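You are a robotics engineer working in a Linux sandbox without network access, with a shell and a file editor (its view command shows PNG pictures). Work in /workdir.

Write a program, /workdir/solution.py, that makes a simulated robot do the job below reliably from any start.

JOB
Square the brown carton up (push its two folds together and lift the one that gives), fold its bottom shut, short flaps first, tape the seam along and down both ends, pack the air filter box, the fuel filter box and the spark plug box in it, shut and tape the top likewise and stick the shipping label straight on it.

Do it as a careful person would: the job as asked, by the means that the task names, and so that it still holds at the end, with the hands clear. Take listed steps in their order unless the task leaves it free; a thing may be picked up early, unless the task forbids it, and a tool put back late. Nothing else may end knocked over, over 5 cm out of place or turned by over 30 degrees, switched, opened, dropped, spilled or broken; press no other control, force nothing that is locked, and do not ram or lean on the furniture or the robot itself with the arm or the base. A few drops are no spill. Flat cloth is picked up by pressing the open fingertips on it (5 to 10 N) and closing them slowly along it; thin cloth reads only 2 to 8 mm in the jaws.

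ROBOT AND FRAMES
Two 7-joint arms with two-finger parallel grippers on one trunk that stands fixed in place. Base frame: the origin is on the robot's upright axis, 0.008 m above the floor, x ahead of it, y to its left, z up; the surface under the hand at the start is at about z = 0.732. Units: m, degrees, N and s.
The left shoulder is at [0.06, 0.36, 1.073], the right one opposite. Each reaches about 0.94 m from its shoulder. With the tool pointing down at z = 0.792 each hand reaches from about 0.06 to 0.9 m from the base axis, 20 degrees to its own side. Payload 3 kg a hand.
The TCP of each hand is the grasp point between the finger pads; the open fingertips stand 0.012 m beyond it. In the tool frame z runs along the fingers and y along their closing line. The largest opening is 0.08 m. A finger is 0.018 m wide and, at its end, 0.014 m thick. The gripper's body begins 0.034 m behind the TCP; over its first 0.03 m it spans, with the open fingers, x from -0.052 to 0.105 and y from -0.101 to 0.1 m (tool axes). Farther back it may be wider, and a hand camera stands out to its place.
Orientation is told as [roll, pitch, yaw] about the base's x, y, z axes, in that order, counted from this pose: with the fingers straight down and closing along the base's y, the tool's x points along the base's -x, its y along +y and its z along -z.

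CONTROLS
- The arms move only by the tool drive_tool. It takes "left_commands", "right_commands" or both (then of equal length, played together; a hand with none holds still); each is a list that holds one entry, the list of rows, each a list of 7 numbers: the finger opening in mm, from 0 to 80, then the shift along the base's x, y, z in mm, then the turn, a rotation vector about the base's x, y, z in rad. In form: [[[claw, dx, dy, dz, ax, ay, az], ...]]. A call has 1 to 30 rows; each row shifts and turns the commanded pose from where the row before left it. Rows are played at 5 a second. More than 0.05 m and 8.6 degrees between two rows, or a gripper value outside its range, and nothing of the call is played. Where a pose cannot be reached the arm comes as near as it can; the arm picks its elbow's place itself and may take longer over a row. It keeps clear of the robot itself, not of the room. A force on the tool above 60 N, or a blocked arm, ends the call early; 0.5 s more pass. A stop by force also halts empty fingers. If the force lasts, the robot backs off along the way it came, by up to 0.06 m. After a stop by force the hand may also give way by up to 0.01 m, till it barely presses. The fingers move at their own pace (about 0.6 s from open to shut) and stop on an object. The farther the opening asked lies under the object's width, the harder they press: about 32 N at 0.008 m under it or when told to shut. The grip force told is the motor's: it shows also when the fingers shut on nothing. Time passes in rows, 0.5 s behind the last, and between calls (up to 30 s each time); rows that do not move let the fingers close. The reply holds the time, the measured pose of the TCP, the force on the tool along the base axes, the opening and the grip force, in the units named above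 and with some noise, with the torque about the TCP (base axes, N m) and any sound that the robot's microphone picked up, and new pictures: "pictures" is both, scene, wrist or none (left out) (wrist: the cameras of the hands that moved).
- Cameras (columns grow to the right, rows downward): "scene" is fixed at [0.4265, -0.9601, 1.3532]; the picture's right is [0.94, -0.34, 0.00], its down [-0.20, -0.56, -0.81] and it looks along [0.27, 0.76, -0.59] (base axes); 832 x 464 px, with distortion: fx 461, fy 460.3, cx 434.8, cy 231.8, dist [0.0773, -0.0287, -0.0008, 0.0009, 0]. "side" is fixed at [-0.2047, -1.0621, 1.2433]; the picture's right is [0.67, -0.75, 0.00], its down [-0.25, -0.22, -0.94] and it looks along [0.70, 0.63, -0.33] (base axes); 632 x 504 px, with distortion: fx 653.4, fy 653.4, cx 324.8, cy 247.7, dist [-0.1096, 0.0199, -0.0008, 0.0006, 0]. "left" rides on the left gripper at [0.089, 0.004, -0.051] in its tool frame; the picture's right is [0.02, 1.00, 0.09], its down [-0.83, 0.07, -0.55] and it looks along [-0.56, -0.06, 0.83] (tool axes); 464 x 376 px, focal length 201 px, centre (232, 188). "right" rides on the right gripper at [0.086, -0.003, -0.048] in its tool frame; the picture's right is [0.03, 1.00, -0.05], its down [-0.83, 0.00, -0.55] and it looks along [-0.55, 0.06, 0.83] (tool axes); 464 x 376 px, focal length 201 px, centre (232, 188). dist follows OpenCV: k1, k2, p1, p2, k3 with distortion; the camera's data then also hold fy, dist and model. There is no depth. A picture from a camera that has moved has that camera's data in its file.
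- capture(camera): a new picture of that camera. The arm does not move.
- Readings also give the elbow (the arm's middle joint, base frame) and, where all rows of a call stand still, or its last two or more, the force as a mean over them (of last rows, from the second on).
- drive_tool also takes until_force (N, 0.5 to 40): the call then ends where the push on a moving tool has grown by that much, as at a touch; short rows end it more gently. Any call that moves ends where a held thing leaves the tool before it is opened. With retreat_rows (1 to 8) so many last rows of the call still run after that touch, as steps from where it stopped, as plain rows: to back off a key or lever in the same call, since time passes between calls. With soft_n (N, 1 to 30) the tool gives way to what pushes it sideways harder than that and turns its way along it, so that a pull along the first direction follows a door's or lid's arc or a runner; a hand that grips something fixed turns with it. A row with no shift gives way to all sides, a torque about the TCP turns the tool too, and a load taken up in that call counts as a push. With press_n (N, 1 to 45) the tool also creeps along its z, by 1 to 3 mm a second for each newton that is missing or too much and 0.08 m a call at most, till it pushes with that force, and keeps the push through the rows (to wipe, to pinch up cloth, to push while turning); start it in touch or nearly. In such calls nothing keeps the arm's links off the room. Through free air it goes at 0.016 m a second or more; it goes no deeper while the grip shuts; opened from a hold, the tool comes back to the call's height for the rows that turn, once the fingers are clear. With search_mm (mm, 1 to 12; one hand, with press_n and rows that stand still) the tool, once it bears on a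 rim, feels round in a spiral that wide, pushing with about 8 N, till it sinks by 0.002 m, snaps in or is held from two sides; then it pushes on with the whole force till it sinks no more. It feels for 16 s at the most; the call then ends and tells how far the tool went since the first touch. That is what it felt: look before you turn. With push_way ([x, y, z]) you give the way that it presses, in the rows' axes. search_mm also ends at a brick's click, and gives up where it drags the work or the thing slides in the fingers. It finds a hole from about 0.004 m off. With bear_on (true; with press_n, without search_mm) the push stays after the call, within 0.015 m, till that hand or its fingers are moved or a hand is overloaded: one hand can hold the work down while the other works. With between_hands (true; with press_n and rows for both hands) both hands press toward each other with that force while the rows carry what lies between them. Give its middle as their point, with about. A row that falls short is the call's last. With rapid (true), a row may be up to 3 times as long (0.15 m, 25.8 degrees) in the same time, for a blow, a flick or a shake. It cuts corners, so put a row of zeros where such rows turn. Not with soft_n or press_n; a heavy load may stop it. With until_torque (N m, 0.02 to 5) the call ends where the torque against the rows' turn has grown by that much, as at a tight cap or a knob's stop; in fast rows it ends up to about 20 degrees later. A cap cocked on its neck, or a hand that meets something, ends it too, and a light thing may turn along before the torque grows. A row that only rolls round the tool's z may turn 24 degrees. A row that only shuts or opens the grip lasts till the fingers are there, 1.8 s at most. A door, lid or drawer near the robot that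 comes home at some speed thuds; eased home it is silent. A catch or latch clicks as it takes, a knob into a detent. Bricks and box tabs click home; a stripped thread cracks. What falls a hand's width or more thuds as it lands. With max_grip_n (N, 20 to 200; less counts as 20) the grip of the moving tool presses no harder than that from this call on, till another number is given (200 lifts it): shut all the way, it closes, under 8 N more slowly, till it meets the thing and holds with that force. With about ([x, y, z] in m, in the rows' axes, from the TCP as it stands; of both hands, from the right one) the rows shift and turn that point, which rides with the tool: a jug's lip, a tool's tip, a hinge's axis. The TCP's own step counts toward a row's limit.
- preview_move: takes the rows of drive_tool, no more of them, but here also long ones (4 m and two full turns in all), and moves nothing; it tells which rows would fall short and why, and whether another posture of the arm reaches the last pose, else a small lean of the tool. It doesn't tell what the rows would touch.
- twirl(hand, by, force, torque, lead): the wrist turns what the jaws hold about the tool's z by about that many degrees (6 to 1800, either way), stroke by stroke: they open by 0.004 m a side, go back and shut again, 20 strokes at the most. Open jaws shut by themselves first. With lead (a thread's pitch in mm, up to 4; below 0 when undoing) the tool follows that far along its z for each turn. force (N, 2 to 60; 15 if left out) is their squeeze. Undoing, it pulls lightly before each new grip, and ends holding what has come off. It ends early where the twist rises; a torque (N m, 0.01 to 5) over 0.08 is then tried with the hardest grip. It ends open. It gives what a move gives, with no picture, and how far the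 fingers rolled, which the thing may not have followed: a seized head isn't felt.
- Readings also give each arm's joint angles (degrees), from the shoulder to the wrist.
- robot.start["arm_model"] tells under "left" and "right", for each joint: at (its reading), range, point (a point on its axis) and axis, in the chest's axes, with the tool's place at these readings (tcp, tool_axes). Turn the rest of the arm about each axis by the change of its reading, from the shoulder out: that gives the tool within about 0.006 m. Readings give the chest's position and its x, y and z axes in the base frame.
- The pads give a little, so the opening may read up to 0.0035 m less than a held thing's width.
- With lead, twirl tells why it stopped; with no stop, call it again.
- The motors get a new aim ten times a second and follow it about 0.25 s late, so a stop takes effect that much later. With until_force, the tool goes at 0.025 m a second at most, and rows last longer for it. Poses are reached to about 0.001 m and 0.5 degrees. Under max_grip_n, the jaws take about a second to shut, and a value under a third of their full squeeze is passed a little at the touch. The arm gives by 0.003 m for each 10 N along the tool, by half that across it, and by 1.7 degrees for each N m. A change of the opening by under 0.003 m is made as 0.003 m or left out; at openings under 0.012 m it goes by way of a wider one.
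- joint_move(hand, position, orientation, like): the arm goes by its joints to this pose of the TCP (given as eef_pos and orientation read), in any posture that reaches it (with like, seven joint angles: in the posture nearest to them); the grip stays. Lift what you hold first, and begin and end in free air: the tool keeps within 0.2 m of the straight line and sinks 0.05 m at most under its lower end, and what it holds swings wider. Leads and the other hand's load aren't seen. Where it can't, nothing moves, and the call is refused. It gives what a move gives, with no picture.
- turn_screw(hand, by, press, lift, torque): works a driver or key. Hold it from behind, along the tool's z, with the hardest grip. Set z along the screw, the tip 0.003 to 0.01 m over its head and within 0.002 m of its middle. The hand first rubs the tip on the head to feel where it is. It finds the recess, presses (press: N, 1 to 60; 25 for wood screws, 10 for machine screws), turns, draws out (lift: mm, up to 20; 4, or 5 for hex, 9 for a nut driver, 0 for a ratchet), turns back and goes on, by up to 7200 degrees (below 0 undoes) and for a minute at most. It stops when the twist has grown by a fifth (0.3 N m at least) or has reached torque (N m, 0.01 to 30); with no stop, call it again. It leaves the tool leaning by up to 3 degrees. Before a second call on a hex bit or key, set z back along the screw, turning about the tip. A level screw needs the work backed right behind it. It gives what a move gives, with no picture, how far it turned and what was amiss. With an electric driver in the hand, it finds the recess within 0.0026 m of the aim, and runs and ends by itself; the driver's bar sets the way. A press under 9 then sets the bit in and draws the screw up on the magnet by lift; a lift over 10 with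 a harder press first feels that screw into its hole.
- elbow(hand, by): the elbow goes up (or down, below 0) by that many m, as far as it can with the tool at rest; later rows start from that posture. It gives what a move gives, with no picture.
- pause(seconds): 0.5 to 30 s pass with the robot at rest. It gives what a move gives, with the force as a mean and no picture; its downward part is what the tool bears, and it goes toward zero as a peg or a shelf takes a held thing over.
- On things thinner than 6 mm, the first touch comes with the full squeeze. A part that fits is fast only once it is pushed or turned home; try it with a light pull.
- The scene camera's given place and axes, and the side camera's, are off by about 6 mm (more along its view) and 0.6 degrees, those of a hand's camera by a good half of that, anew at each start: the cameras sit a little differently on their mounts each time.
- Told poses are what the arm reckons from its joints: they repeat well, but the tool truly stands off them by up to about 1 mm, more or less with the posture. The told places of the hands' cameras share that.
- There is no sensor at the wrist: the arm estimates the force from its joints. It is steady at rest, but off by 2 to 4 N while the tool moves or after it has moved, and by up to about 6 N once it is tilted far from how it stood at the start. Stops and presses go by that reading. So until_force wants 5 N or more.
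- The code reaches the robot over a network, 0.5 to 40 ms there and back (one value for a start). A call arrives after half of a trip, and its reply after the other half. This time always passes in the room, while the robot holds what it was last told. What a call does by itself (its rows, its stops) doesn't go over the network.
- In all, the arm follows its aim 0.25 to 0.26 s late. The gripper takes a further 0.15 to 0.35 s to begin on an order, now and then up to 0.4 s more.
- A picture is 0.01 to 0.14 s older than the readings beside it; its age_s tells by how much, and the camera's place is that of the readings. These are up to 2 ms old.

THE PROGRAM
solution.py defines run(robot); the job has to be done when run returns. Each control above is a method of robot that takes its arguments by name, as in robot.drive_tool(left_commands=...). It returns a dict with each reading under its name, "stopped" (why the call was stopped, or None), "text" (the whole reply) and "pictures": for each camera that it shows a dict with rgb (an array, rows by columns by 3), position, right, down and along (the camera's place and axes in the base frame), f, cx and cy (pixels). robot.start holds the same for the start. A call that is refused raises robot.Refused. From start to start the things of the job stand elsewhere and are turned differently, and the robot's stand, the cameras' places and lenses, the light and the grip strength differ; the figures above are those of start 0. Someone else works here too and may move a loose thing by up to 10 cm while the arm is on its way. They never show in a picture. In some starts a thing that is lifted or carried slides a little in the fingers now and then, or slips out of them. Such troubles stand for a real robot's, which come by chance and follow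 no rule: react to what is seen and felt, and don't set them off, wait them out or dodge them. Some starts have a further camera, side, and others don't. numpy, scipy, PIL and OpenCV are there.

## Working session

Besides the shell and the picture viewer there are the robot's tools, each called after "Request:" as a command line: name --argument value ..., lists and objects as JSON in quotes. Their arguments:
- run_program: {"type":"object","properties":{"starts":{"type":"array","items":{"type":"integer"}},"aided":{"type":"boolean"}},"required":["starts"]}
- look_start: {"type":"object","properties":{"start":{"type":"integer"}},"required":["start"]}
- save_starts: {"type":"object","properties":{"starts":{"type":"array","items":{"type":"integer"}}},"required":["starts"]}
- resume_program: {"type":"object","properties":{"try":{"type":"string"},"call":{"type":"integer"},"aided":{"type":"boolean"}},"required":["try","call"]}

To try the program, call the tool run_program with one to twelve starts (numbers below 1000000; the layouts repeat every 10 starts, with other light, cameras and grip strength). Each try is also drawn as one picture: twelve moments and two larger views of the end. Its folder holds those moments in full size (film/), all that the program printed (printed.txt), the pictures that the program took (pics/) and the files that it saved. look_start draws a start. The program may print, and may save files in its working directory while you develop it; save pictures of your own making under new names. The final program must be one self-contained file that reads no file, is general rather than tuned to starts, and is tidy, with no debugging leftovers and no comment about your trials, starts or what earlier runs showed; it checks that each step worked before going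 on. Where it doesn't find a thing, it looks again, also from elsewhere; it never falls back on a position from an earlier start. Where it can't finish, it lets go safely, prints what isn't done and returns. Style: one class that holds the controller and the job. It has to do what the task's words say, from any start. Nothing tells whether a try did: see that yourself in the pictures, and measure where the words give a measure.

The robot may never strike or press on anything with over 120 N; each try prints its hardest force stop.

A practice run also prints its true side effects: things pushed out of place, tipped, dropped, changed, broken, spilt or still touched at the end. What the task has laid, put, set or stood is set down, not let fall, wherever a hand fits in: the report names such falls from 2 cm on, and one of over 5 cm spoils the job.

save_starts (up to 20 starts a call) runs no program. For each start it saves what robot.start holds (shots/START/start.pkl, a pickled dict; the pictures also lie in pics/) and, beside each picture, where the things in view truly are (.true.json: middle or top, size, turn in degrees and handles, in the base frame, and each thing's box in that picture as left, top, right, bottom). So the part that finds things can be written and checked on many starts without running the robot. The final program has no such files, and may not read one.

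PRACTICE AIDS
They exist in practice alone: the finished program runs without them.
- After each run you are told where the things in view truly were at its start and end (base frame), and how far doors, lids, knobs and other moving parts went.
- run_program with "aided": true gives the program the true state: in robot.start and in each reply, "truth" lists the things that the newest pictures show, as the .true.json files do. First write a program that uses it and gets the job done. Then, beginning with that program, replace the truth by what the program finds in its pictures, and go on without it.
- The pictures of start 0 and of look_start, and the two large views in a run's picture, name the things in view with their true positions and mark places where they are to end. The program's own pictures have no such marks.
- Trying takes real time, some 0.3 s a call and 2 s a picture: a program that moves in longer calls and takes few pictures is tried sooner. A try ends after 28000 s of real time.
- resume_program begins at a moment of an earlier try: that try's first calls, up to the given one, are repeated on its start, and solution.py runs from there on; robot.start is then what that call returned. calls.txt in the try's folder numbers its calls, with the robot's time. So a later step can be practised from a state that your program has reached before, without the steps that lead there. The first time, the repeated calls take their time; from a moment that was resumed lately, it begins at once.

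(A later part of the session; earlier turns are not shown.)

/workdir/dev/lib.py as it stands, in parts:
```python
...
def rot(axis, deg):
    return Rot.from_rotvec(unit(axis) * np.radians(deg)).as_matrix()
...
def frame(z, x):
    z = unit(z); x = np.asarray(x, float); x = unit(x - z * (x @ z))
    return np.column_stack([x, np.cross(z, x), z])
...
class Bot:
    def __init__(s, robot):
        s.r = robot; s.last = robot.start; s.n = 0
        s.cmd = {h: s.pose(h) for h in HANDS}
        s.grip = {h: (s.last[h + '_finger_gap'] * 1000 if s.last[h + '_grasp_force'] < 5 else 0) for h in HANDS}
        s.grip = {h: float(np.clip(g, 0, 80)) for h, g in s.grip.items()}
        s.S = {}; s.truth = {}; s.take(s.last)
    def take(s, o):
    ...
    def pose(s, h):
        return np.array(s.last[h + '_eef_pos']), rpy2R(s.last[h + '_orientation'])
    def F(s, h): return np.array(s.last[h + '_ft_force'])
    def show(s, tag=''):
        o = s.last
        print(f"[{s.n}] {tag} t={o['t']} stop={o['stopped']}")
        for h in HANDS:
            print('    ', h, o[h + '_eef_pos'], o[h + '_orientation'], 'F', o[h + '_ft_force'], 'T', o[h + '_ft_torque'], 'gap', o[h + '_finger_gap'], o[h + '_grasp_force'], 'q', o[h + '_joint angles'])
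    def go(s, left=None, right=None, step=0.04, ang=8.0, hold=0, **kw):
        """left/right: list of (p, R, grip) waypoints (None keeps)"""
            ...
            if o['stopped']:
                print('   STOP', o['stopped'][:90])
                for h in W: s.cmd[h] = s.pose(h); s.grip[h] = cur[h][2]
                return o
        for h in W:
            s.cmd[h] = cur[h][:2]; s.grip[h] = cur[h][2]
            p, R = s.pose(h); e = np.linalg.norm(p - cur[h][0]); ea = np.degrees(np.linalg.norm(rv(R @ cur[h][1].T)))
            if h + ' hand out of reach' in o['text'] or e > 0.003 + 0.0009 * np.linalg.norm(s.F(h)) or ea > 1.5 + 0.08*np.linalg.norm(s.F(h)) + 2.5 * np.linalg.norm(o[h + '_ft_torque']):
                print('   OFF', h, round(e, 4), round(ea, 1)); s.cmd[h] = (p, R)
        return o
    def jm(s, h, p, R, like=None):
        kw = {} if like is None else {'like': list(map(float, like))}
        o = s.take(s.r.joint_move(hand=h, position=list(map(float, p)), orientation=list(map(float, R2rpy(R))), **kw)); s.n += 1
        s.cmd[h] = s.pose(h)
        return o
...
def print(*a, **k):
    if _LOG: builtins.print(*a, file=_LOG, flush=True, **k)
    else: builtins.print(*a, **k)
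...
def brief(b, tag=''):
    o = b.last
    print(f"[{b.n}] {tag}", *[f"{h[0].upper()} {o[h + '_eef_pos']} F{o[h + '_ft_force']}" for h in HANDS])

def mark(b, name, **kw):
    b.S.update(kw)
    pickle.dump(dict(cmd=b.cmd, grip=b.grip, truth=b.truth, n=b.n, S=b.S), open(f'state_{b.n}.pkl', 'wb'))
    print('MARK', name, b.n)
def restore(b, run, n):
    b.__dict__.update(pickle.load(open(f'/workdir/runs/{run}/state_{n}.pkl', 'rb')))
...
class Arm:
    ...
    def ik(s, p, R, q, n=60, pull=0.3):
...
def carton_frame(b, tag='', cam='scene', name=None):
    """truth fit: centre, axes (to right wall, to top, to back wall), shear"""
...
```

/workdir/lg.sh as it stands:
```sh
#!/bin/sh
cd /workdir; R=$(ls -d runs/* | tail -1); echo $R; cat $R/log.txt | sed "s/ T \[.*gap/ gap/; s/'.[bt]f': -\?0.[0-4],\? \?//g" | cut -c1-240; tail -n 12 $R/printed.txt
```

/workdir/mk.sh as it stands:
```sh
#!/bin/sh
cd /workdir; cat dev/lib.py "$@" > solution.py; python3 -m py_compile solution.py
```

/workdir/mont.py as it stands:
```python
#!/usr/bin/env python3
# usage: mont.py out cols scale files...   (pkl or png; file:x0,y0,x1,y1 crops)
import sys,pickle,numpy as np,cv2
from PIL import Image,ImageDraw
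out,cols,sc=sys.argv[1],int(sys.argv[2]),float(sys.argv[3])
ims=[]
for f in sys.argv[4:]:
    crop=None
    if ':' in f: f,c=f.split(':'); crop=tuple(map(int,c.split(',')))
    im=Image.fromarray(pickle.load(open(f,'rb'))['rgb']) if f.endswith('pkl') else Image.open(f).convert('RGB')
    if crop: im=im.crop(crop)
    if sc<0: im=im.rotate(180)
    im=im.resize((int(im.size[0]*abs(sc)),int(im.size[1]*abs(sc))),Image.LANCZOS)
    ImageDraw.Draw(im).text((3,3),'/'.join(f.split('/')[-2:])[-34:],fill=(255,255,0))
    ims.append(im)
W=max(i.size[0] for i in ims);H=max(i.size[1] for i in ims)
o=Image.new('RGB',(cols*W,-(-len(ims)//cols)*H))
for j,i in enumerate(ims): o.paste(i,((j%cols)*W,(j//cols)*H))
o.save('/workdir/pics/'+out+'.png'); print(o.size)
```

Request:
resume_program --try "016_start16" --call 22 --aided true

```text
start 16: the program ran to its end; ended at 180 s after 50 calls; force stops 0; side effects: none; picture: runs/018_start16/film.png
truly, at the start (base frame, m): brown carton middle [0.703, -0.138, 0.747], turned -86.0 degrees; air filter box middle [0.68, 0.252, 0.765], turned 167.0 degrees; brown carton inside top [0.658, -0.141, 0.824], turned -86.0 degrees; fuel filter box middle [0.796, 0.106, 0.765], turned 158.0 degrees; spark plug box middle [0.667, 0.14, 0.759], turned 64.0 degrees; shipping label middle [0.857, 0.215, 0.821], turned -112.0 degrees; brown carton back bottom flap middle [0.625, -0.294, 0.756], turned to 0.0 degrees (shut 90.0, open 0.0); brown carton right bottom flap middle [0.632, -0.328, 0.75], turned to -0.0 degrees (shut 90.0, open 0.0); brown carton back wall middle [0.714, -0.287, 0.756], turned to 178.0 degrees (shut 90.0, open 0.0); brown carton right wall middle [0.716, -0.322, 0.75], turned to 2.0 degrees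 (shut 90.0, open 0.0); brown carton front bottom flap middle [0.614, -0.144, 0.747], turned to 0.0 degrees (shut 90.0, open 0.0); brown carton left bottom flap middle [0.616, -0.109, 0.754], turned to 0.0 degrees (shut 90.0, open 0.0); brown carton back top flap middle [0.802, -0.281, 0.756], turned to 0.0 degrees (shut 90.0, open 0.0); brown carton left wall middle [0.7, -0.103, 0.754], turned to 2.0 degrees (shut 90.0, open 0.0); brown carton right top flap middle [0.801, -0.316, 0.75], turned to -0.0 degrees (shut 90.0, open 0.0); label feeder middle [0.881, 0.205, 0.783], turned -112.0 degrees
truly, at the end (base frame, m): brown carton middle [0.705, -0.166, 0.747], turned -86.0 degrees; air filter box middle [0.68, 0.252, 0.765], turned 167.0 degrees; brown carton inside top [0.661, -0.168, 0.824], turned -86.0 degrees; fuel filter box middle [0.796, 0.106, 0.765], turned 158.0 degrees; spark plug box middle [0.667, 0.14, 0.759], turned 64.0 degrees; shipping label middle [0.857, 0.215, 0.821], turned -112.0 degrees; brown carton left wall middle [0.699, -0.073, 0.822], turned to 75.3 degrees (shut 90.0, open 0.0); brown carton right wall middle [0.714, -0.296, 0.821], turned to 75.3 degrees (shut 90.0, open 0.0); brown carton left bottom flap middle [0.614, -0.078, 0.822], turned to -0.0 degrees (shut 90.0, open 0.0); brown carton left top flap middle [0.784, -0.067, 0.822], turned to -0.0 degrees (shut 90.0, open 0.0); brown carton right top flap middle [0.798, -0.291, 0.821], turned to 0.0 degrees (shut 90.0, open 0.0); brown carton right bottom flap middle [0.629, -0.301, 0.821], turned to 0.0 degrees (shut 90.0, open 0.0); brown carton back wall middle [0.708, -0.203, 0.896], turned to 104.7 degrees (shut 90.0, open 0.0); brown carton back top flap middle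 [0.796, -0.198, 0.896], turned to 0.0 degrees (shut 90.0, open 0.0); brown carton back bottom flap middle [0.619, -0.209, 0.896], turned to 0.0 degrees (shut 90.0, open 0.0); brown carton front bottom flap middle [0.617, -0.171, 0.747], turned to 0.1 degrees (shut 90.0, open 0.0)
truly, parts that move: brown carton back bottom flap turns from 90 (shut) to 0 (open) degrees: 0 at the start, 0 to 0 on the way, 0 at the end; brown carton right bottom flap turns from 90 (shut) to 0 (open) degrees: -0 at the start, -0 to -0 on the way, 0 at the end; brown carton back wall turns from 90 (shut) to 0 (open) degrees: 178 at the start, 55 to 178 on the way, 104.7 at the end; brown carton right wall turns from 90 (shut) to 0 (open) degrees: 2 at the start, 2 to 125 on the way, 75.3 at the end; brown carton front bottom flap turns from 90 (shut) to 0 (open) degrees: 0 at the start, 0 to 0.1 on the way, 0.1 at the end; brown carton left bottom flap turns from 90 (shut) to 0 (open) degrees: 0 at the start, 0 to 0 on the way, -0 at the end; brown carton back top flap turns from 90 (shut) to 0 (open) degrees: 0 at the start, 0 to 0 on the way, 0 at the end; brown carton left wall turns from 90 (shut) to 0 (open) degrees: 2 at the start, 2 to 125 on the way, 75.3 at the end
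```

```bash
cd /workdir && ./lg.sh
```

```text
runs/018_start16
   TEXT ['taken']
  CARTON lying [ 0.707  -0.1934  0.824 ] u [ 0.071 -0.997  0.   ] top [0.997 0.071 0.   ] th 92.5 {}
[26] free L [0.6958, -0.0514, 0.8252] F[0.7, 1.8, -0.1] R [0.7168, -0.3355, 0.8244] F[2.0, 1.5, -0.4]
[27] free up L [0.6958, -0.0516, 0.8457] F[1.5, -0.2, -0.4] R [0.7171, -0.3358, 0.8442] F[1.6, 0.9, -1.9]
[28] free down L [0.6957, -0.0515, 0.8257] F[0.9, 1.9, -1.1] R [0.7163, -0.3354, 0.8249] F[0.8, 0.6, -0.5]
[29] sq L [0.7, -0.0665, 0.8249] F[-0.6, 16.7, -2.2] R [0.7161, -0.3226, 0.8254] F[1.9, -14.3, -0.8]
[30] up L [0.7007, -0.0666, 0.8459] F[0.7, 16.3, -1.8] R [0.7165, -0.3228, 0.8455] F[2.0, -14.5, -2.0]
  CARTON  [ 0.707  -0.1949  0.8241] u [ 0.071 -0.997  0.   ] top [0.997 0.071 0.001] th 91.1 {}
  CARTON  [ 0.707  -0.1949  0.8241] u [ 0.071 -0.997  0.   ] top [0.997 0.071 0.001] th 91.1 {}
[34] down L [0.7001, -0.0666, 0.8247] F[0.4, 17.0, 0.2] R [0.7173, -0.3228, 0.8256] F[1.6, -13.4, -0.7]
[35] sq L [0.7023, -0.0669, 0.825] F[-1.3, 27.1, -0.7] R [0.7173, -0.323, 0.826] F[2.4, -22.9, -0.5]
[36] up L [0.7, -0.075, 0.846] F[1.0, 11.3, -2.9] R [0.7163, -0.3127, 0.8464] F[1.9, -7.8, -1.0]
  CARTON  [ 0.7067 -0.1937  0.8472] u [ 0.071 -0.972 -0.226] top [0.997 0.073 0.003] th 117.5 {}
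  CARTON  [ 0.7067 -0.1937  0.8472] u [ 0.071 -0.971 -0.226] top [0.997 0.073 0.003] th 117.6 {}
[40] down L [0.7015, -0.0729, 0.8264] F[0.8, 16.0, 0.4] R [0.7165, -0.3165, 0.8271] F[2.6, -12.7, 2.6]
[41] sq L [0.7031, -0.0765, 0.8284] F[0.1, 21.3, 1.6] R [0.7166, -0.3142, 0.8282] F[2.9, -18.3, 3.7]
[42] up L [0.7018, -0.0806, 0.8478] F[0.2, 12.0, 0.4] R [0.7155, -0.3076, 0.847] F[2.1, -8.8, 0.8]
  CARTON  [ 0.7072 -0.1925  0.8555] u [ 0.068 -0.948 -0.311] top [ 0.997  0.071 -0.001] th 125.0 {}
  CARTON  [ 0.7072 -0.1925  0.8555] u [ 0.068 -0.948 -0.311] top [ 0.997  0.071 -0.001] th 125.0 {}
[46] down L [0.7023, -0.0793, 0.8278] F[0.6, 14.6, 1.3] R [0.7162, -0.3095, 0.8276] F[2.3, -11.7, 4.0]
[47] slide down L [0.7021, -0.0784, 0.8074] F[1.2, 16.8, 3.1] R [0.7167, -0.3112, 0.8078] F[2.4, -14.5, 4.9]
[50] free L [0.6957, -0.0521, 0.86] F[2.7, 2.7, -0.7] R [0.7172, -0.3353, 0.8588] F[1.6, 2.1, -0.4]
[51] free up L [0.6955, -0.0526, 0.8797] F[0.5, 2.1, -2.6] R [0.7172, -0.3347, 0.8782] F[2.2, 2.0, -2.5]
[52] free down L [0.6959, -0.0523, 0.8599] F[3.1, 2.1, -0.9] R [0.7173, -0.3351, 0.8587] F[1.9, 1.9, 1.0]
[53] sq L [0.6994, -0.0675, 0.8601] F[-2.1, 17.2, -0.8] R [0.7174, -0.3217, 0.8588] F[2.7, -13.1, -0.4]
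[54] up L [0.6994, -0.0678, 0.8789] F[-1.4, 14.3, -3.2] R [0.7168, -0.322, 0.8794] F[4.0, -11.8, -0.7]
  CARTON  [ 0.707  -0.1894  0.8443] u [ 0.063 -0.998  0.014] top [ 0.998  0.063 -0.001] th 81.1 {}
  CARTON  [ 0.707  -0.1894  0.8443] u [ 0.063 -0.998  0.014] top [ 0.998  0.063 -0.001] th 81.1 {}
[58] down L [0.6995, -0.0678, 0.8596] F[-2.6, 15.8, 0.2] R [0.7172, -0.3217, 0.8594] F[3.9, -12.7, 0.8]
[59] sq L [0.7015, -0.0687, 0.859] F[-5.0, 27.0, 0.5] R [0.7179, -0.3228, 0.8596] F[6.1, -21.4, -0.6]
[60] up L [0.7008, -0.0681, 0.8779] F[-2.5, 25.5, -2.1] R [0.7177, -0.3221, 0.8788] F[5.7, -22.5, -1.9]
  CARTON  [ 0.708  -0.1854  0.8445] u [ 0.061 -0.998  0.016] top [ 0.998  0.061 -0.002] th 75.0 {}
  CARTON  [ 0.708  -0.1854  0.8445] u [ 0.061 -0.998  0.016] top [ 0.998  0.061 -0.002] th 75.0 {}
[64] down L [0.7007, -0.0683, 0.8579] F[-1.5, 26.5, -1.8] R [0.718, -0.322, 0.8593] F[5.5, -23.1, 0.0]
[65] sq L [0.7027, -0.0695, 0.8579] F[-2.4, 35.9, -1.3] R [0.7187, -0.3231, 0.8588] F[6.7, -32.0, 0.1]
[66] up L [0.703, -0.0695, 0.8776] F[-1.8, 34.1, -4.3] R [0.7187, -0.3228, 0.8795] F[5.8, -30.6, -2.2]
  CARTON  [ 0.7098 -0.1866  0.8445] u [ 0.055 -0.998  0.024] top [ 0.998  0.055 -0.   ] th 74.6 {}
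  CARTON  [ 0.7096 -0.1866  0.8445] u [ 0.057 -0.998  0.024] top [ 0.998  0.057 -0.   ] th 74.6 {}
[70] down L [0.7025, -0.0694, 0.8579] F[-1.6, 37.4, -1.7] R [0.7186, -0.3229, 0.8595] F[5.4, -30.9, 0.0]
[71] slide down L [0.7027, -0.0739, 0.8561] F[-2.1, 31.0, 34.3] R [0.7189, -0.3273, 0.8506] F[1.1, -39.1, 25.2]
```

```bash
cd /workdir && cat > dev/e12.py <<'EOF'
def run(robot):
    b = Bot(robot)
    c = b.truth['brown carton']; zt = c['foot_top_z'][0]; yaw = c['yaw']
    O = np.array(c['centre']); O[2] = zt; u = rot(Z, yaw) @ X; w = np.cross(Z, u)
    RL = frame(-Z, -u)
    b.go(left=(O - 0.1 * u + 0.05 * Z, RL, 60)); b.go(left=(O - 0.1 * u + 0.006 * Z, RL, 60), step=0.006)
    for op in (0, 50):
      for be in (0, 10, 20, 25, 30, 40, 48):
        t = np.radians(be); R = frame(-np.cos(t) * Z - np.sin(t) * u, -u if be > 24 else u)
        e = R @ [(-0.0087 if be > 24 else 0.0087), 0, 0.0117]
        P = O + 0.2 * u + 0.007 * Z - e
        b.go(right=(P + 0.06 * Z, R, op)); b.go(right=(P + 0.01 * Z, R, op), hold=2); f0 = b.F('right')
        b.go(right=(P - 0.008 * Z, R), step=0.005, hold=1)
        b.go(right=(P - 0.008 * Z + 0.025 * u, R), step=0.004); f1 = b.F('right'); h = (b.pose('right')[0] + e)[2] - zt
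        b.go(right=(P - 0.008 * Z - 0.025 * u, R), step=0.004); f2 = b.F('right')
        print(op, be, 'h', round(h, 4), f1 - f0, f2 - f0, 'mu', round((f2 - f1) @ u / (f1[2] + f2[2] - 2 * f0[2]), 2))
        b.go(right=(P + 0.06 * Z, R))
EOF
./mk.sh dev/e12.py
```

```text
(no output)
```

Request:
run_program --starts '[16]' --aided true

```text
start 16: the program ran to its end; ended at 123 s after 86 calls; force stops 0; side effects: spares carton left is still touched; picture: runs/019_start16/film.png
truly, at the start (base frame, m): brown carton middle [0.703, -0.138, 0.747], turned -86.0 degrees; air filter box middle [0.68, 0.252, 0.765], turned 167.0 degrees; brown carton inside top [0.658, -0.141, 0.824], turned -86.0 degrees; fuel filter box middle [0.796, 0.106, 0.765], turned 158.0 degrees; spark plug box middle [0.667, 0.14, 0.759], turned 64.0 degrees; shipping label middle [0.857, 0.215, 0.821], turned -112.0 degrees; brown carton back bottom flap middle [0.625, -0.294, 0.756], turned to 0.0 degrees (shut 90.0, open 0.0); brown carton right bottom flap middle [0.632, -0.328, 0.75], turned to -0.0 degrees (shut 90.0, open 0.0); brown carton back wall middle [0.714, -0.287, 0.756], turned to 178.0 degrees (shut 90.0, open 0.0); brown carton right wall middle [0.716, -0.322, 0.75], turned to 2.0 degrees (shut 90.0, open 0.0); brown carton front bottom flap middle [0.614, -0.144, 0.747], turned to 0.0 degrees (shut 90.0, open 0.0); brown carton left bottom flap middle [0.616, -0.109, 0.754], turned to 0.0 degrees (shut 90.0, open 0.0); brown carton back top flap middle [0.802, -0.281, 0.756], turned to 0.0 degrees (shut 90.0, open 0.0); brown carton left wall middle [0.7, -0.103, 0.754], turned to 2.0 degrees (shut 90.0, open 0.0); brown carton right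 top flap middle [0.801, -0.316, 0.75], turned to -0.0 degrees (shut 90.0, open 0.0); label feeder middle [0.881, 0.205, 0.783], turned -112.0 degrees
truly, at the end (base frame, m): brown carton middle [0.713, -0.14, 0.747], turned -82.0 degrees; air filter box middle [0.68, 0.252, 0.765], turned 167.0 degrees; brown carton inside top [0.669, -0.146, 0.824], turned -82.0 degrees; fuel filter box middle [0.796, 0.106, 0.765], turned 158.0 degrees; spark plug box middle [0.667, 0.14, 0.759], turned 64.0 degrees; shipping label middle [0.857, 0.215, 0.821], turned -112.0 degrees; brown carton back bottom flap middle [0.647, -0.301, 0.756], turned to 0.4 degrees (shut 90.0, open 0.0); brown carton left wall middle [0.708, -0.105, 0.754], turned to 2.0 degrees (shut 90.0, open 0.0); brown carton back wall middle [0.735, -0.288, 0.757], turned to 178.0 degrees (shut 90.0, open 0.0); brown carton right bottom flap middle [0.656, -0.335, 0.75], turned to -0.0 degrees (shut 90.0, open 0.0); brown carton right wall middle [0.74, -0.323, 0.75], turned to 2.0 degrees (shut 90.0, open 0.0); brown carton left top flap middle [0.792, -0.093, 0.754], turned to 0.0 degrees (shut 90.0, open 0.0); brown carton left bottom flap middle [0.624, -0.117, 0.754], turned to 0.0 degrees (shut 90.0, open 0.0); brown carton front top flap middle [0.801, -0.127, 0.747], turned to 0.1 degrees (shut 90.0, open 0.0); brown carton front bottom flap middle [0.625, -0.153, 0.747], turned to 0.1 degrees (shut 90.0, open 0.0); brown carton back top flap middle [0.823, -0.275, 0.757], turned to 0.0 degrees (shut 90.0, open 0.0)
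truly, parts that move: brown carton back bottom flap turns from 90 (shut) to 0 (open) degrees: 0 at the start, 0 to 0.4 on the way, 0.4 at the end; brown carton right bottom flap turns from 90 (shut) to 0 (open) degrees: -0 at the start, -0 to -0 on the way, -0 at the end; brown carton back wall turns from 90 (shut) to 0 (open) degrees: 178 at the start, 178 to 178 on the way, 178 at the end; brown carton right wall turns from 90 (shut) to 0 (open) degrees: 2 at the start, 2 to 2 on the way, 2 at the end; brown carton front bottom flap turns from 90 (shut) to 0 (open) degrees: 0 at the start, 0 to 0.1 on the way, 0.1 at the end; brown carton left bottom flap turns from 90 (shut) to 0 (open) degrees: 0 at the start, 0 to 0 on the way, 0 at the end; brown carton back top flap turns from 90 (shut) to 0 (open) degrees: 0 at the start, 0 to 0 on the way, 0 at the end; brown carton left wall turns from 90 (shut) to 0 (open) degrees: 2 at the start, 2 to 2.1 on the way, 2 at the end
solution.py:193: RuntimeWarning: divide by zero encountered in scalar divide
  print(op, be, 'h', round(h, 4), f1 - f0, f2 - f0, 'mu', round((f2 - f1) @ u / (f1[2] + f2[2] - 2 * f0[2]), 2))
```

```bash
cd /workdir && ./lg.sh
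```

```text
runs/019_start16
0 0 h 0.0121 [-4.1 24.9 23.4] [  0.2 -23.3  22. ] mu 1.07
0 10 h 0.0122 [-3.9 27.1 24.6] [  1.5 -21.1  21.2] mu 1.06
0 20 h 0.0121 [-2.8 29.6 26.1] [  0.7 -20.8  20.2] mu 1.09
   TEXT ['right hand out of reach, approached as far as the arm can: row 19 (row 19: joint 2, 7 at its end (1 is at the shoulder); short by 0.001 m and 4.0 degrees)']
   OFF right 0.0031 34.9
   TEXT ['right hand out of reach, approached as far as the arm can: row 1 (row 1: joint 2, 7 at its end (1 is at the shoulder); short by 0.01 m and 7.0 degrees)']
   OFF right 0.0495 34.9
   TEXT ['right hand out of reach, approached as far as the arm can: row 1 (row 1: joint 2, 7 at its end (1 is at the shoulder); short by 0.004 m and 2.0 degrees)']
   OFF right 0.067 34.8
   TEXT ['right hand out of reach, approached as far as the arm can: row 1 (row 1: joint 2, 7 at its end (1 is at the shoulder); short by 0.004 m and 2.0 degrees)']
   OFF right 0.0713 34.3
   OFF right 0.0508 29.4
0 25 h 0.0654 [ 0.2 -0.6  0.3] [ 0.1 -0.2 -0.5] mu 2.03
   TEXT ['right hand out of reach, approached as far as the arm can: row 1 (row 1: joint 2, 7 at its end (1 is at the shoulder); short by 0.01 m and 7.0 degrees)']
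   OFF right 0.0385 29.0
   TEXT ['right hand out of reach, approached as far as the arm can: row 1 (row 1: joint 2, 7 at its end (1 is at the shoulder); short by 0.01 m and 7.0 degrees)']
   OFF right 0.0398 29.9
   TEXT ['right hand out of reach, approached as far as the arm can: row 1 (row 1: joint 2, 7 at its end (1 is at the shoulder); short by 0.012 m and 7.0 degrees)']
   OFF right 0.0466 30.0
   TEXT ['right hand out of reach, approached as far as the arm can: row 1 (row 1: joint 2, 7 at its end (1 is at the shoulder); short by 0.005 m and 2.0 degrees)']
   OFF right 0.0602 29.5
   TEXT ['right hand out of reach, approached as far as the arm can: row 1 (row 1: joint 2, 7 at its end (1 is at the shoulder); short by 0.004 m and 1.0 degrees)']
   OFF right 0.0759 29.3
   TEXT ['right hand out of reach, approached as far as the arm can: row 1 (row 1: joint 2, 7 at its end (1 is at the shoulder); short by 0.004 m and 2.0 degrees)']
   OFF right 0.051 29.3
0 30 h 0.0464 [ 0.4 -0.4 -0.4] [ 0.2 -0.2 -0.5] mu 0.24
   TEXT ['right hand out of reach, approached as far as the arm can: row 1 (row 1: joint 2, 7 at its end (1 is at the shoulder); short by 0.011 m and 7.0 degrees)']
   OFF right 0.0427 29.3
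   TEXT ['right hand out of reach, approached as far as the arm can: row 1 (row 1: joint 2, 7 at its end (1 is at the shoulder); short by 0.009 m and 7.0 degrees)']
   OFF right 0.0455 33.4
   TEXT ['right hand out of reach, approached as far as the arm can: row 1 (row 1: joint 2, 7 at its end (1 is at the shoulder); short by 0.01 m and 7.0 degrees)']
   OFF right 0.0505 33.4
   TEXT ['right hand out of reach, approached as far as the arm can: row 1 (row 1: joint 2, 7 at its end (1 is at the shoulder); short by 0.005 m and 3.0 degrees)']
   OFF right 0.0624 33.2
   TEXT ['right hand out of reach, approached as far as the arm can: row 1 (row 1: joint 2, 7 at its end (1 is at the shoulder); short by 0.004 m and 2.0 degrees)']
   OFF right 0.0796 33.2
   TEXT ['right hand out of reach, approached as far as the arm can: row 1 (row 1: joint 2, 7 at its end (1 is at the shoulder); short by 0.004 m and 2.0 degrees)']
   OFF right 0.0524 33.2
0 40 h 0.0461 [-0.3  0.2  0.9] [-0.3 -0.1  0.9] mu 0.17
   TEXT ['right hand out of reach, approached as far as the arm can: row 1 (row 1: joint 2, 7 at its end (1 is at the shoulder); short by 0.01 m and 7.0 degrees)']
   OFF right 0.0475 33.1
   TEXT ['right hand out of reach, approached as far as the arm can: row 1 (row 1: joint 2, 7 at its end (1 is at the shoulder); short by 0.01 m and 7.0 degrees)']
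   OFF right 0.0491 37.9
   TEXT ['right hand out of reach, approached as far as the arm can: row 1 (row 1: joint 2, 7 at its end (1 is at the shoulder); short by 0.011 m and 7.0 degrees)']
   OFF right 0.0543 37.5
   TEXT ['right hand out of reach, approached as far as the arm can: row 1 (row 1: joint 2, 7 at its end (1 is at the shoulder); short by 0.005 m and 3.0 degrees)']
   OFF right 0.0657 37.5
   TEXT ['right hand out of reach, approached as far as the arm can: row 1 (row 1: joint 2, 7 at its end (1 is at the shoulder); short by 0.004 m and 2.0 degrees)']
   OFF right 0.0832 37.5
   TEXT ['right hand out of reach, approached as far as the arm can: row 1 (row 1: joint 2, 7 at its end (1 is at the shoulder); short by 0.004 m and 2.0 degrees)']
   OFF right 0.0546 37.3
0 48 h 0.0461 [-0.1  0.2  0.5] [0.2 0.  0.5] mu 0.22
   TEXT ['right hand out of reach, approached as far as the arm can: row 1 (row 1: joint 2, 7 at its end (1 is at the shoulder); short by 0.011 m and 7.0 degrees)']
   OFF right 0.0513 37.3
50 0 h 0.0123 [-1.1 27.5 23.8] [  0.7 -31.1  28.9] mu 1.11
50 10 h 0.0122 [-3.2 29.  27.1] [  3.4 -29.1  27.2] mu 1.08
50 20 h 0.0122 [-2.  28.  25.9] [  1.8 -29.3  24.8] mu 1.13
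   TEXT ['right hand out of reach, approached as far as the arm can: row 19 (row 19: joint 2, 7 at its end (1 is at the shoulder); short by 0.001 m and 4.0 degrees)']
   OFF right 0.0044 35.2
   TEXT ['right hand out of reach, approached as far as the arm can: row 1 (row 1: joint 2, 7 at its end (1 is at the shoulder); short by 0.01 m and 7.0 degrees)']
   OFF right 0.0491 35.0
   TEXT ['right hand out of reach, approached as far as the arm can: row 1 (row 1: joint 2, 7 at its end (1 is at the shoulder); short by 0.004 m and 2.0 degrees)']
   OFF right 0.0664 35.1
   TEXT ['right hand out of reach, approached as far as the arm can: row 1 (row 1: joint 2, 7 at its end (1 is at the shoulder); short by 0.004 m and 2.0 degrees)']
   OFF right 0.0705 34.5
   OFF right 0.0507 29.2
50 25 h 0.0649 [ 0.5 -1.1  0.1] [ 0.9 -0.7 -1.2] mu 0.34
   TEXT ['right hand out of reach, approached as far as the arm can: row 1 (row 1: joint 2, 7 at its end (1 is at the shoulder); short by 0.01 m and 7.0 degrees)']
   OFF right 0.0382 29.3
   TEXT ['right hand out of reach, approached as far as the arm can: row 1 (row 1: joint 2, 7 at its end (1 is at the shoulder); short by 0.01 m and 7.0 degrees)']
   OFF right 0.0403 30.2
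   TEXT ['right hand out of reach, approached as far as the arm can: row 1 (row 1: joint 2, 7 at its end (1 is at the shoulder); short by 0.012 m and 7.0 degrees)']
   OFF right 0.0472 29.7
   TEXT ['right hand out of reach, approached as far as the arm can: row 1 (row 1: joint 2, 7 at its end (1 is at the shoulder); short by 0.005 m and 2.0 degrees)']
   OFF right 0.0597 29.7
   TEXT ['right hand out of reach, approached as far as the arm can: row 1 (row 1: joint 2, 7 at its end (1 is at the shoulder); short by 0.004 m and 1.0 degrees)']
   OFF right 0.0755 29.8
   TEXT ['right hand out of reach, approached as far as the arm can: row 1 (row 1: joint 2, 7 at its end (1 is at the shoulder); short by 0.004 m and 2.0 degrees)']
   OFF right 0.0512 29.8
50 30 h 0.0464 [0.3 0.5 0.7] [-0.1  0.3  0.8] mu 0.11
   TEXT ['right hand out of reach, approached as far as the arm can: row 1 (row 1: joint 2, 7 at its end (1 is at the shoulder); short by 0.011 m and 7.0 degrees)']
   OFF right 0.043 29.4
   TEXT ['right hand out of reach, approached as far as the arm can: row 1 (row 1: joint 2, 7 at its end (1 is at the shoulder); short by 0.009 m and 7.0 degrees)']
   OFF right 0.045 33.4
   TEXT ['right hand out of reach, approached as far as the arm can: row 1 (row 1: joint 2, 7 at its end (1 is at the shoulder); short by 0.01 m and 7.0 degrees)']
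   OFF right 0.0504 33.2
   TEXT ['right hand out of reach, approached as far as the arm can: row 1 (row 1: joint 2, 7 at its end (1 is at the shoulder); short by 0.005 m and 2.0 degrees)']
   OFF right 0.0625 33.3
   TEXT ['right hand out of reach, approached as far as the arm can: row 1 (row 1: joint 2, 7 at its end (1 is at the shoulder); short by 0.004 m and 2.0 degrees)']
   OFF right 0.0796 33.3
   TEXT ['right hand out of reach, approached as far as the arm can: row 1 (row 1: joint 2, 7 at its end (1 is at the shoulder); short by 0.004 m and 2.0 degrees)']
   OFF right 0.0522 33.0
50 40 h 0.0455 [-0.3 -0.8  0.4] [-0.3 -0.4  0.6] mu -0.4
   TEXT ['right hand out of reach, approached as far as the arm can: row 1 (row 1: joint 2, 7 at its end (1 is at the shoulder); short by 0.01 m and 6.0 degrees)']
   OFF right 0.0474 33.0
   TEXT ['right hand out of reach, approached as far as the arm can: row 1 (row 1: joint 2, 7 at its end (1 is at the shoulder); short by 0.01 m and 7.0 degrees)']
   OFF right 0.0494 37.8
   TEXT ['right hand out of reach, approached as far as the arm can: row 1 (row 1: joint 2, 7 at its end (1 is at the shoulder); short by 0.011 m and 7.0 degrees)']
   OFF right 0.0542 37.5
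   TEXT ['right hand out of reach, approached as far as the arm can: row 1 (row 1: joint 2, 7 at its end (1 is at the shoulder); short by 0.005 m and 3.0 degrees)']
   OFF right 0.0656 37.4
   TEXT ['right hand out of reach, approached as far as the arm can: row 1 (row 1: joint 2, 7 at its end (1 is at the shoulder); short by 0.004 m and 2.0 degrees)']
   OFF right 0.0829 37.5
   TEXT ['right hand out of reach, approached as far as the arm can: row 1 (row 1: joint 2, 7 at its end (1 is at the shoulder); short by 0.004 m and 2.0 degrees)']
   OFF right 0.0544 37.1
50 48 h 0.0457 [ 0.  -0.2  0. ] [ 0.3 -0.4  0. ] mu inf
   TEXT ['right hand out of reach, approached as far as the arm can: row 1 (row 1: joint 2, 7 at its end (1 is at the shoulder); short by 0.011 m and 7.0 degrees)']
   OFF right 0.0519 37.1
solution.py:193: RuntimeWarning: divide by zero encountered in scalar divide
  print(op, be, 'h', round(h, 4), f1 - f0, f2 - f0, 'mu', round((f2 - f1) @ u / (f1[2] + f2[2] - 2 * f0[2]), 2))
```

```bash
cd /workdir && python3 - <<'EOF'
s=open('dev/lib.py').read()
s=s.replace("""                print('   OFF', h, round(e, 4), round(ea, 1)); s.cmd[h] = (p, R)
""","""                print('   OFF', h, round(e, 4), round(ea, 1), o[h + '_joint angles']); s.cmd[h] = (p, R)
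                if e > 0.02 or ea > 8: raise RuntimeError('out of reach')
""")
s+='''
def best_q(b, h, poses, seeds=12):
    A = Arm(b.r.start, h) if 'arm_model' in b.r.start else b.S['arm'][h]
    rng = np.random.default_rng(0); best = None
    for k in range(seeds):
        q = np.radians([0, 30, 0, 100, 0, 50, -45]) + (k > 0) * rng.normal(size=7) * [0.5, 0.3, 0.6, 0.3, 1.2, 0.5, 1.5]
        q = np.clip(q, A.lo, A.hi); cost = 0; Q = []
        for p, R in poses:
            q, e, m = A.ik(np.asarray(p, float), R, q, 50 if not Q else 25); Q.append(q)
            cost += 100 * e + max(0, 25 - m) / 25 + 0.3 * q[2] ** 2 + 0.05 * q[4] ** 2
        if best is None or cost < best[0]: best = (cost, Q)
    return [np.degrees(q) for q in best[1]], best[0] / len(poses)
def jmq(b, h, p, R, *more):
    Q, c = best_q(b, h, [(p, R)] + [m[:2] for m in more])
    b.jm(h, p, R, like=Q[0]); b.cmd[h] = (np.asarray(p, float), R)
    print('  jm', h, Q[0].round(), round(c, 2), b.last[h + '_joint angles'], (b.pose(h)[0] - p).round(4))
'''
s=s.replace("s.S = {}; s.truth","s.S = {}; s.truth")
open('dev/lib.py','w').write(s)
s=open('dev/e12.py').read()
s=s.replace("for op in (0, 50):","jmq(b, 'right', O + 0.2 * u + 0.1 * Z, frame(-Z, -u))\n    for op in (50,):").replace("(0, 10, 20, 25, 30, 40, 48)","(20, 25, 30, 35, 40, 48)").replace("be > 24","1").replace("0.007 * Z - e","0.012 * Z - e")
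open('dev/e12.py','w').write(s)
EOF
./mk.sh dev/e12.py
```

```text
(no output)
```

Request:
run_program --starts '[16]' --aided true

```text
start 16: the program ran to its end; ended at 69 s after 39 calls; force stops 0; side effects: spares carton left is still touched; picture: runs/020_start16/film.png
truly, at the start (base frame, m): brown carton middle [0.703, -0.138, 0.747], turned -86.0 degrees; air filter box middle [0.68, 0.252, 0.765], turned 167.0 degrees; brown carton inside top [0.658, -0.141, 0.824], turned -86.0 degrees; fuel filter box middle [0.796, 0.106, 0.765], turned 158.0 degrees; spark plug box middle [0.667, 0.14, 0.759], turned 64.0 degrees; shipping label middle [0.857, 0.215, 0.821], turned -112.0 degrees; brown carton back bottom flap middle [0.625, -0.294, 0.756], turned to 0.0 degrees (shut 90.0, open 0.0); brown carton right bottom flap middle [0.632, -0.328, 0.75], turned to -0.0 degrees (shut 90.0, open 0.0); brown carton back wall middle [0.714, -0.287, 0.756], turned to 178.0 degrees (shut 90.0, open 0.0); brown carton right wall middle [0.716, -0.322, 0.75], turned to 2.0 degrees (shut 90.0, open 0.0); brown carton front bottom flap middle [0.614, -0.144, 0.747], turned to 0.0 degrees (shut 90.0, open 0.0); brown carton left bottom flap middle [0.616, -0.109, 0.754], turned to 0.0 degrees (shut 90.0, open 0.0); brown carton back top flap middle [0.802, -0.281, 0.756], turned to 0.0 degrees (shut 90.0, open 0.0); brown carton left wall middle [0.7, -0.103, 0.754], turned to 2.0 degrees (shut 90.0, open 0.0); brown carton right top flap middle [0.801, -0.316, 0.75], turned to -0.0 degrees (shut 90.0, open 0.0); label feeder middle [0.881, 0.205, 0.783], turned -112.0 degrees
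truly, at the end (base frame, m): brown carton middle [0.707, -0.138, 0.747], turned -85.0 degrees; air filter box middle [0.68, 0.252, 0.765], turned 167.0 degrees; brown carton inside top [0.663, -0.141, 0.824], turned -85.0 degrees; fuel filter box middle [0.796, 0.106, 0.765], turned 158.0 degrees; spark plug box middle [0.667, 0.14, 0.759], turned 64.0 degrees; shipping label middle [0.857, 0.215, 0.821], turned -112.0 degrees; brown carton left wall middle [0.704, -0.103, 0.754], turned to 2.0 degrees (shut 90.0, open 0.0); brown carton right wall middle [0.723, -0.322, 0.75], turned to 2.0 degrees (shut 90.0, open 0.0); brown carton back wall middle [0.72, -0.287, 0.757], turned to 178.0 degrees (shut 90.0, open 0.0); brown carton left top flap middle [0.789, -0.095, 0.754], turned to 0.0 degrees (shut 90.0, open 0.0); brown carton left bottom flap middle [0.62, -0.11, 0.754], turned to 0.0 degrees (shut 90.0, open 0.0); brown carton right bottom flap middle [0.639, -0.329, 0.75], turned to -0.0 degrees (shut 90.0, open 0.0); brown carton back bottom flap middle [0.632, -0.295, 0.757], turned to 0.0 degrees (shut 90.0, open 0.0); brown carton right top flap middle [0.808, -0.315, 0.75], turned to -0.0 degrees (shut 90.0, open 0.0); brown carton front top flap middle [0.796, -0.13, 0.747], turned to 0.0 degrees (shut 90.0, open 0.0); brown carton back top flap middle [0.809, -0.279, 0.757], turned to 0.0 degrees (shut 90.0, open 0.0)
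truly, parts that move: brown carton back bottom flap turns from 90 (shut) to 0 (open) degrees: 0 at the start, 0 to 0 on the way, 0 at the end; brown carton right bottom flap turns from 90 (shut) to 0 (open) degrees: -0 at the start, -0 to -0 on the way, -0 at the end; brown carton back wall turns from 90 (shut) to 0 (open) degrees: 178 at the start, 178 to 178 on the way, 178 at the end; brown carton right wall turns from 90 (shut) to 0 (open) degrees: 2 at the start, 2 to 2 on the way, 2 at the end; brown carton front bottom flap turns from 90 (shut) to 0 (open) degrees: 0 at the start, 0 to 0.1 on the way, 0.1 at the end; brown carton left bottom flap turns from 90 (shut) to 0 (open) degrees: 0 at the start, 0 to 0 on the way, 0 at the end; brown carton back top flap turns from 90 (shut) to 0 (open) degrees: 0 at the start, 0 to 0 on the way, 0 at the end; brown carton left wall turns from 90 (shut) to 0 (open) degrees: 2 at the start, 2 to 2.1 on the way, 2 at the end
```

```bash
cd /workdir && ./lg.sh
```

```text
runs/020_start16
  jm right [ 32.  41. -34. 101.  30.  47.  70.] 0.12 [31.0, 41.1, -32.5, 101.1, 29.2, 46.5, 70.4] [-0.0003  0.0004  0.0003]
50 20 h 0.0126 [-1.2 20.6 17.5] [ -0.4 -15.7  14.4] mu 1.14
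50 25 h 0.0124 [-3.9 21.7 19. ] [ -1.1 -17.6  14.3] mu 1.18
50 30 h 0.0127 [-0.9 23.8 18.9] [  0.2 -15.7  15.9] mu 1.13
50 35 h 0.0124 [-0.5 23.  18.4] [  0.3 -18.4  14.7] mu 1.25
50 40 h 0.0122 [-1.4 21.1 18.5] [  1.7 -19.2  16.5] mu 1.15
   OFF right 0.0059 0.2 [4.3, 43.7, -14.4, 93.4, 55.1, 67.2, 45.5]
50 48 h 0.0122 [-0.2  0.3 16. ] [-0.4 -1.6 15.6] mu 0.06
```

```bash
cd /workdir
cat > dev/e9.py <<'EOF'
def clamp(C, u, side, a, gap, de=10, op=50):
    inw = -side * u; de = np.radians(de); d = rot(u, a) @ -Z
    R = frame(inw * np.cos(de) + d * np.sin(de), -d)
    return C + side * u * (0.1135 + gap) - R @ [0.0087, 0, 0.0117], R, op
def turn90(b, C, u, a0, C1, zt, g=-0.008):
    both = lambda L, **k: b.go(left=[clamp(c, u, -1, a, g) for c, a, g in L], right=[clamp(c, u, 1, a, g) for c, a, g in L], **k)
    for h, sd in (('left', -1), ('right', 1)):
        jmq(b, h, *clamp(C + 0.2 * Z, u, sd, a0, 0.06)[:2], clamp(C, u, sd, a0, 0), clamp(C1, u, sd, a0 - 45, 0), clamp(C1, u, sd, a0 - 90, 0))
    both([(C + 0.03 * Z, a0, 0.04), (C, a0, 0.015)]); b.show('pre')
    both([(C, a0, g)], step=0.006, hold=2); brief(b, 'sq'); carton_frame(b, 'sq', name='g')
    top = C * [1, 1, 0] + Z * (zt + 0.17); top1 = C1 * [1, 1, 0] + Z * (zt + 0.17)
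    both([(top, a0, g)] + [(top + (top1 - top) * k / 20, a0 - 4.5 * k, g) for k in range(1, 21)], step=0.012, hold=2)
    b.show('turned'); carton_frame(b, 'turned', name='t')
    both([(C1 + 0.001 * Z, a0 - 90, g)], step=0.008, hold=2); brief(b, 'down')
    both([(C1, a0 - 90, 0.015)], step=0.006); both([(C1 + 0.1 * Z, a0 - 90, 0.06), (C1 + 0.2 * Z, a0 - 90, 0.08)])
    return carton_frame(b, 'stood', name='s')
def run(robot):
    b = Bot(robot); restore(b, '016_start16', 22); zt = 0.746
    C, R, th = carton_frame(b, 'lying')
    b.go(right=(b.cmd['right'][0] + 0.1 * Z + 0.1 * R[:, 0], None))
    turn90(b, C, R[:, 0], 20, np.array([0.64, -0.14, zt + 0.1255]), zt)
    mark(b, 'stood', zt=zt)
EOF
./mk.sh dev/e9.py
```

```text
(no output)
```

Request:
resume_program --try "016_start16" --call 22 --aided true

```text
start 16: the program ran to its end; ended at 117 s after 13 calls; force stops 0; side effects: none; picture: runs/021_start16/film.png
truly, at the start (base frame, m): brown carton middle [0.703, -0.138, 0.747], turned -86.0 degrees; air filter box middle [0.68, 0.252, 0.765], turned 167.0 degrees; brown carton inside top [0.658, -0.141, 0.824], turned -86.0 degrees; fuel filter box middle [0.796, 0.106, 0.765], turned 158.0 degrees; spark plug box middle [0.667, 0.14, 0.759], turned 64.0 degrees; shipping label middle [0.857, 0.215, 0.821], turned -112.0 degrees; brown carton back bottom flap middle [0.625, -0.294, 0.756], turned to 0.0 degrees (shut 90.0, open 0.0); brown carton right bottom flap middle [0.632, -0.328, 0.75], turned to -0.0 degrees (shut 90.0, open 0.0); brown carton back wall middle [0.714, -0.287, 0.756], turned to 178.0 degrees (shut 90.0, open 0.0); brown carton right wall middle [0.716, -0.322, 0.75], turned to 2.0 degrees (shut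 90.0, open 0.0); brown carton front bottom flap middle [0.614, -0.144, 0.747], turned to 0.0 degrees (shut 90.0, open 0.0); brown carton left bottom flap middle [0.616, -0.109, 0.754], turned to 0.0 degrees (shut 90.0, open 0.0); brown carton back top flap middle [0.802, -0.281, 0.756], turned to 0.0 degrees (shut 90.0, open 0.0); brown carton left wall middle [0.7, -0.103, 0.754], turned to 2.0 degrees (shut 90.0, open 0.0); brown carton right top flap middle [0.801, -0.316, 0.75], turned to -0.0 degrees (shut 90.0, open 0.0); label feeder middle [0.881, 0.205, 0.783], turned -112.0 degrees
truly, at the end (base frame, m): brown carton middle [0.564, -0.147, 0.872], turned -86.0 degrees; air filter box middle [0.68, 0.252, 0.765], turned 167.0 degrees; brown carton inside top [0.64, -0.142, 0.917], turned -86.0 degrees; fuel filter box middle [0.796, 0.106, 0.765], turned 158.0 degrees; spark plug box middle [0.667, 0.14, 0.759], turned 64.0 degrees; shipping label middle [0.857, 0.215, 0.821], turned -112.0 degrees; brown carton left bottom flap middle [0.633, -0.029, 0.957], turned to -0.0 degrees (shut 90.0, open 0.0); brown carton right bottom flap middle [0.648, -0.252, 0.957], turned to 0.0 degrees (shut 90.0, open 0.0); brown carton left wall middle [0.633, -0.029, 0.872], turned to 90.8 degrees (shut 90.0, open 0.0); brown carton right wall middle [0.648, -0.252, 0.872], turned to 90.8 degrees (shut 90.0, open 0.0); brown carton front bottom flap middle [0.564, -0.147, 0.961], turned to 0.0 degrees (shut 90.0, open 0.0); brown carton back bottom flap middle [0.717, -0.134, 0.961], turned to 0.0 degrees (shut 90.0, open 0.0); brown carton back wall middle [0.717, -0.134, 0.872], turned to 89.2 degrees (shut 90.0, open 0.0); brown carton left top flap middle [0.633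, -0.029, 0.787], turned to -0.0 degrees (shut 90.0, open 0.0); brown carton right top flap middle [0.648, -0.252, 0.787], turned to 0.0 degrees (shut 90.0, open 0.0); brown carton front top flap middle [0.565, -0.147, 0.783], turned to 1.1 degrees (shut 90.0, open 0.0)
truly, parts that move: brown carton back bottom flap turns from 90 (shut) to 0 (open) degrees: 0 at the start, 0 to 0 on the way, 0 at the end; brown carton right bottom flap turns from 90 (shut) to 0 (open) degrees: -0 at the start, -0 to -0 on the way, 0 at the end; brown carton back wall turns from 90 (shut) to 0 (open) degrees: 178 at the start, 87.5 to 178 on the way, 89.2 at the end; brown carton right wall turns from 90 (shut) to 0 (open) degrees: 2 at the start, 2 to 92.5 on the way, 90.8 at the end; brown carton front bottom flap turns from 90 (shut) to 0 (open) degrees: 0 at the start, 0 to 0 on the way, 0 at the end; brown carton left bottom flap turns from 90 (shut) to 0 (open) degrees: 0 at the start, 0 to 0 on the way, -0 at the end; brown carton back top flap turns from 90 (shut) to 0 (open) degrees: 0 at the start, -0.2 to 0.4 on the way, -0.2 at the end; brown carton left wall turns from 90 (shut) to 0 (open) degrees: 2 at the start, 2 to 92.5 on the way, 90.8 at the end
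```

```bash
cd /workdir && ./lg.sh; R=$(ls -d runs/* | tail -1); python3 mont.py m 3 0.8 $R/{g,t,s}scene.pkl:180,0,760,400; tail -3 $R/calls.txt
```

```text
runs/021_start16
   TEXT ['taken']
  CARTON lying [ 0.707  -0.1934  0.824 ] u [ 0.071 -0.997  0.   ] top [0.997 0.071 0.   ] th 92.5 {}
  jm left [ 20.  31.  -1. 101. 101.  65.  28.] 0.24 [18.4, 31.0, 0.1, 100.5, 100.3, 64.6, 27.9] [ 0.0003 -0.0001 -0.0003]
  jm right [-24.  41.   6.  84.  67.  99.  32.] 0.17 [-24.9, 41.5, 7.0, 83.5, 66.8, 98.4, 32.3] [0.0008 0.0004 0.0006]
[27] pre t=102.2 stop=None
     left [0.6991, -0.0523, 0.8179] [-64.9, 67.6, 31.0] F [0.2, 2.4, -0.6] gap 0.05 0.0 q [20.3, 56.7, 2.3, 86.0, 107.3, 63.7, 14.7]
     right [0.7192, -0.3347, 0.8183] [65.0, 67.6, -22.8] F [1.5, 2.8, 0.1] gap 0.05 0.0 q [-21.1, 60.9, 7.8, 79.0, 66.0, 89.4, 19.7]
[28] sq L [0.7025, -0.0669, 0.8174] F[0.4, 14.4, 1.1] R [0.7185, -0.32, 0.818] F[2.3, -10.8, -0.7]
  CARTON sq [ 0.7086 -0.1935  0.824 ] u [ 0.061 -0.998  0.001] top [ 0.998  0.061 -0.001] th 91.0 {}
[30] turned t=110.5 stop=None
     left [0.6276, -0.0147, 0.9125] [86.5, 19.7, 173.8] F [0.1, 15.8, -1.8] gap 0.05 0.4 q [13.4, 40.8, 4.8, 103.4, 96.0, 77.8, 105.5]
     right [0.644, -0.2676, 0.9128] [-86.3, 19.6, -165.7] F [2.3, -11.7, -0.5] gap 0.05 0.2 q [-14.8, 45.0, 4.2, 95.5, 66.5, 100.7, 107.5]
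  CARTON turned [ 0.6425 -0.1404  0.9147] u [ 0.059 -0.998  0.006] top [ 0.001 -0.006 -1.   ] th 91.1 {}
[32] down L [0.6278, -0.0143, 0.8704] F[0.1, 17.2, 1.2] R [0.6439, -0.2677, 0.8698] F[1.6, -12.9, 1.1]
  CARTON stood [ 0.6405 -0.1405  0.872 ] u [ 0.068 -0.998  0.   ] top [ 0.001 -0.    -1.   ] th 90.8 {'ft': 1.1}
MARK stood 35
(1392, 320)
33 114.0 s drive_tool
34 116.5 s drive_tool
35 116.5 s capture
```

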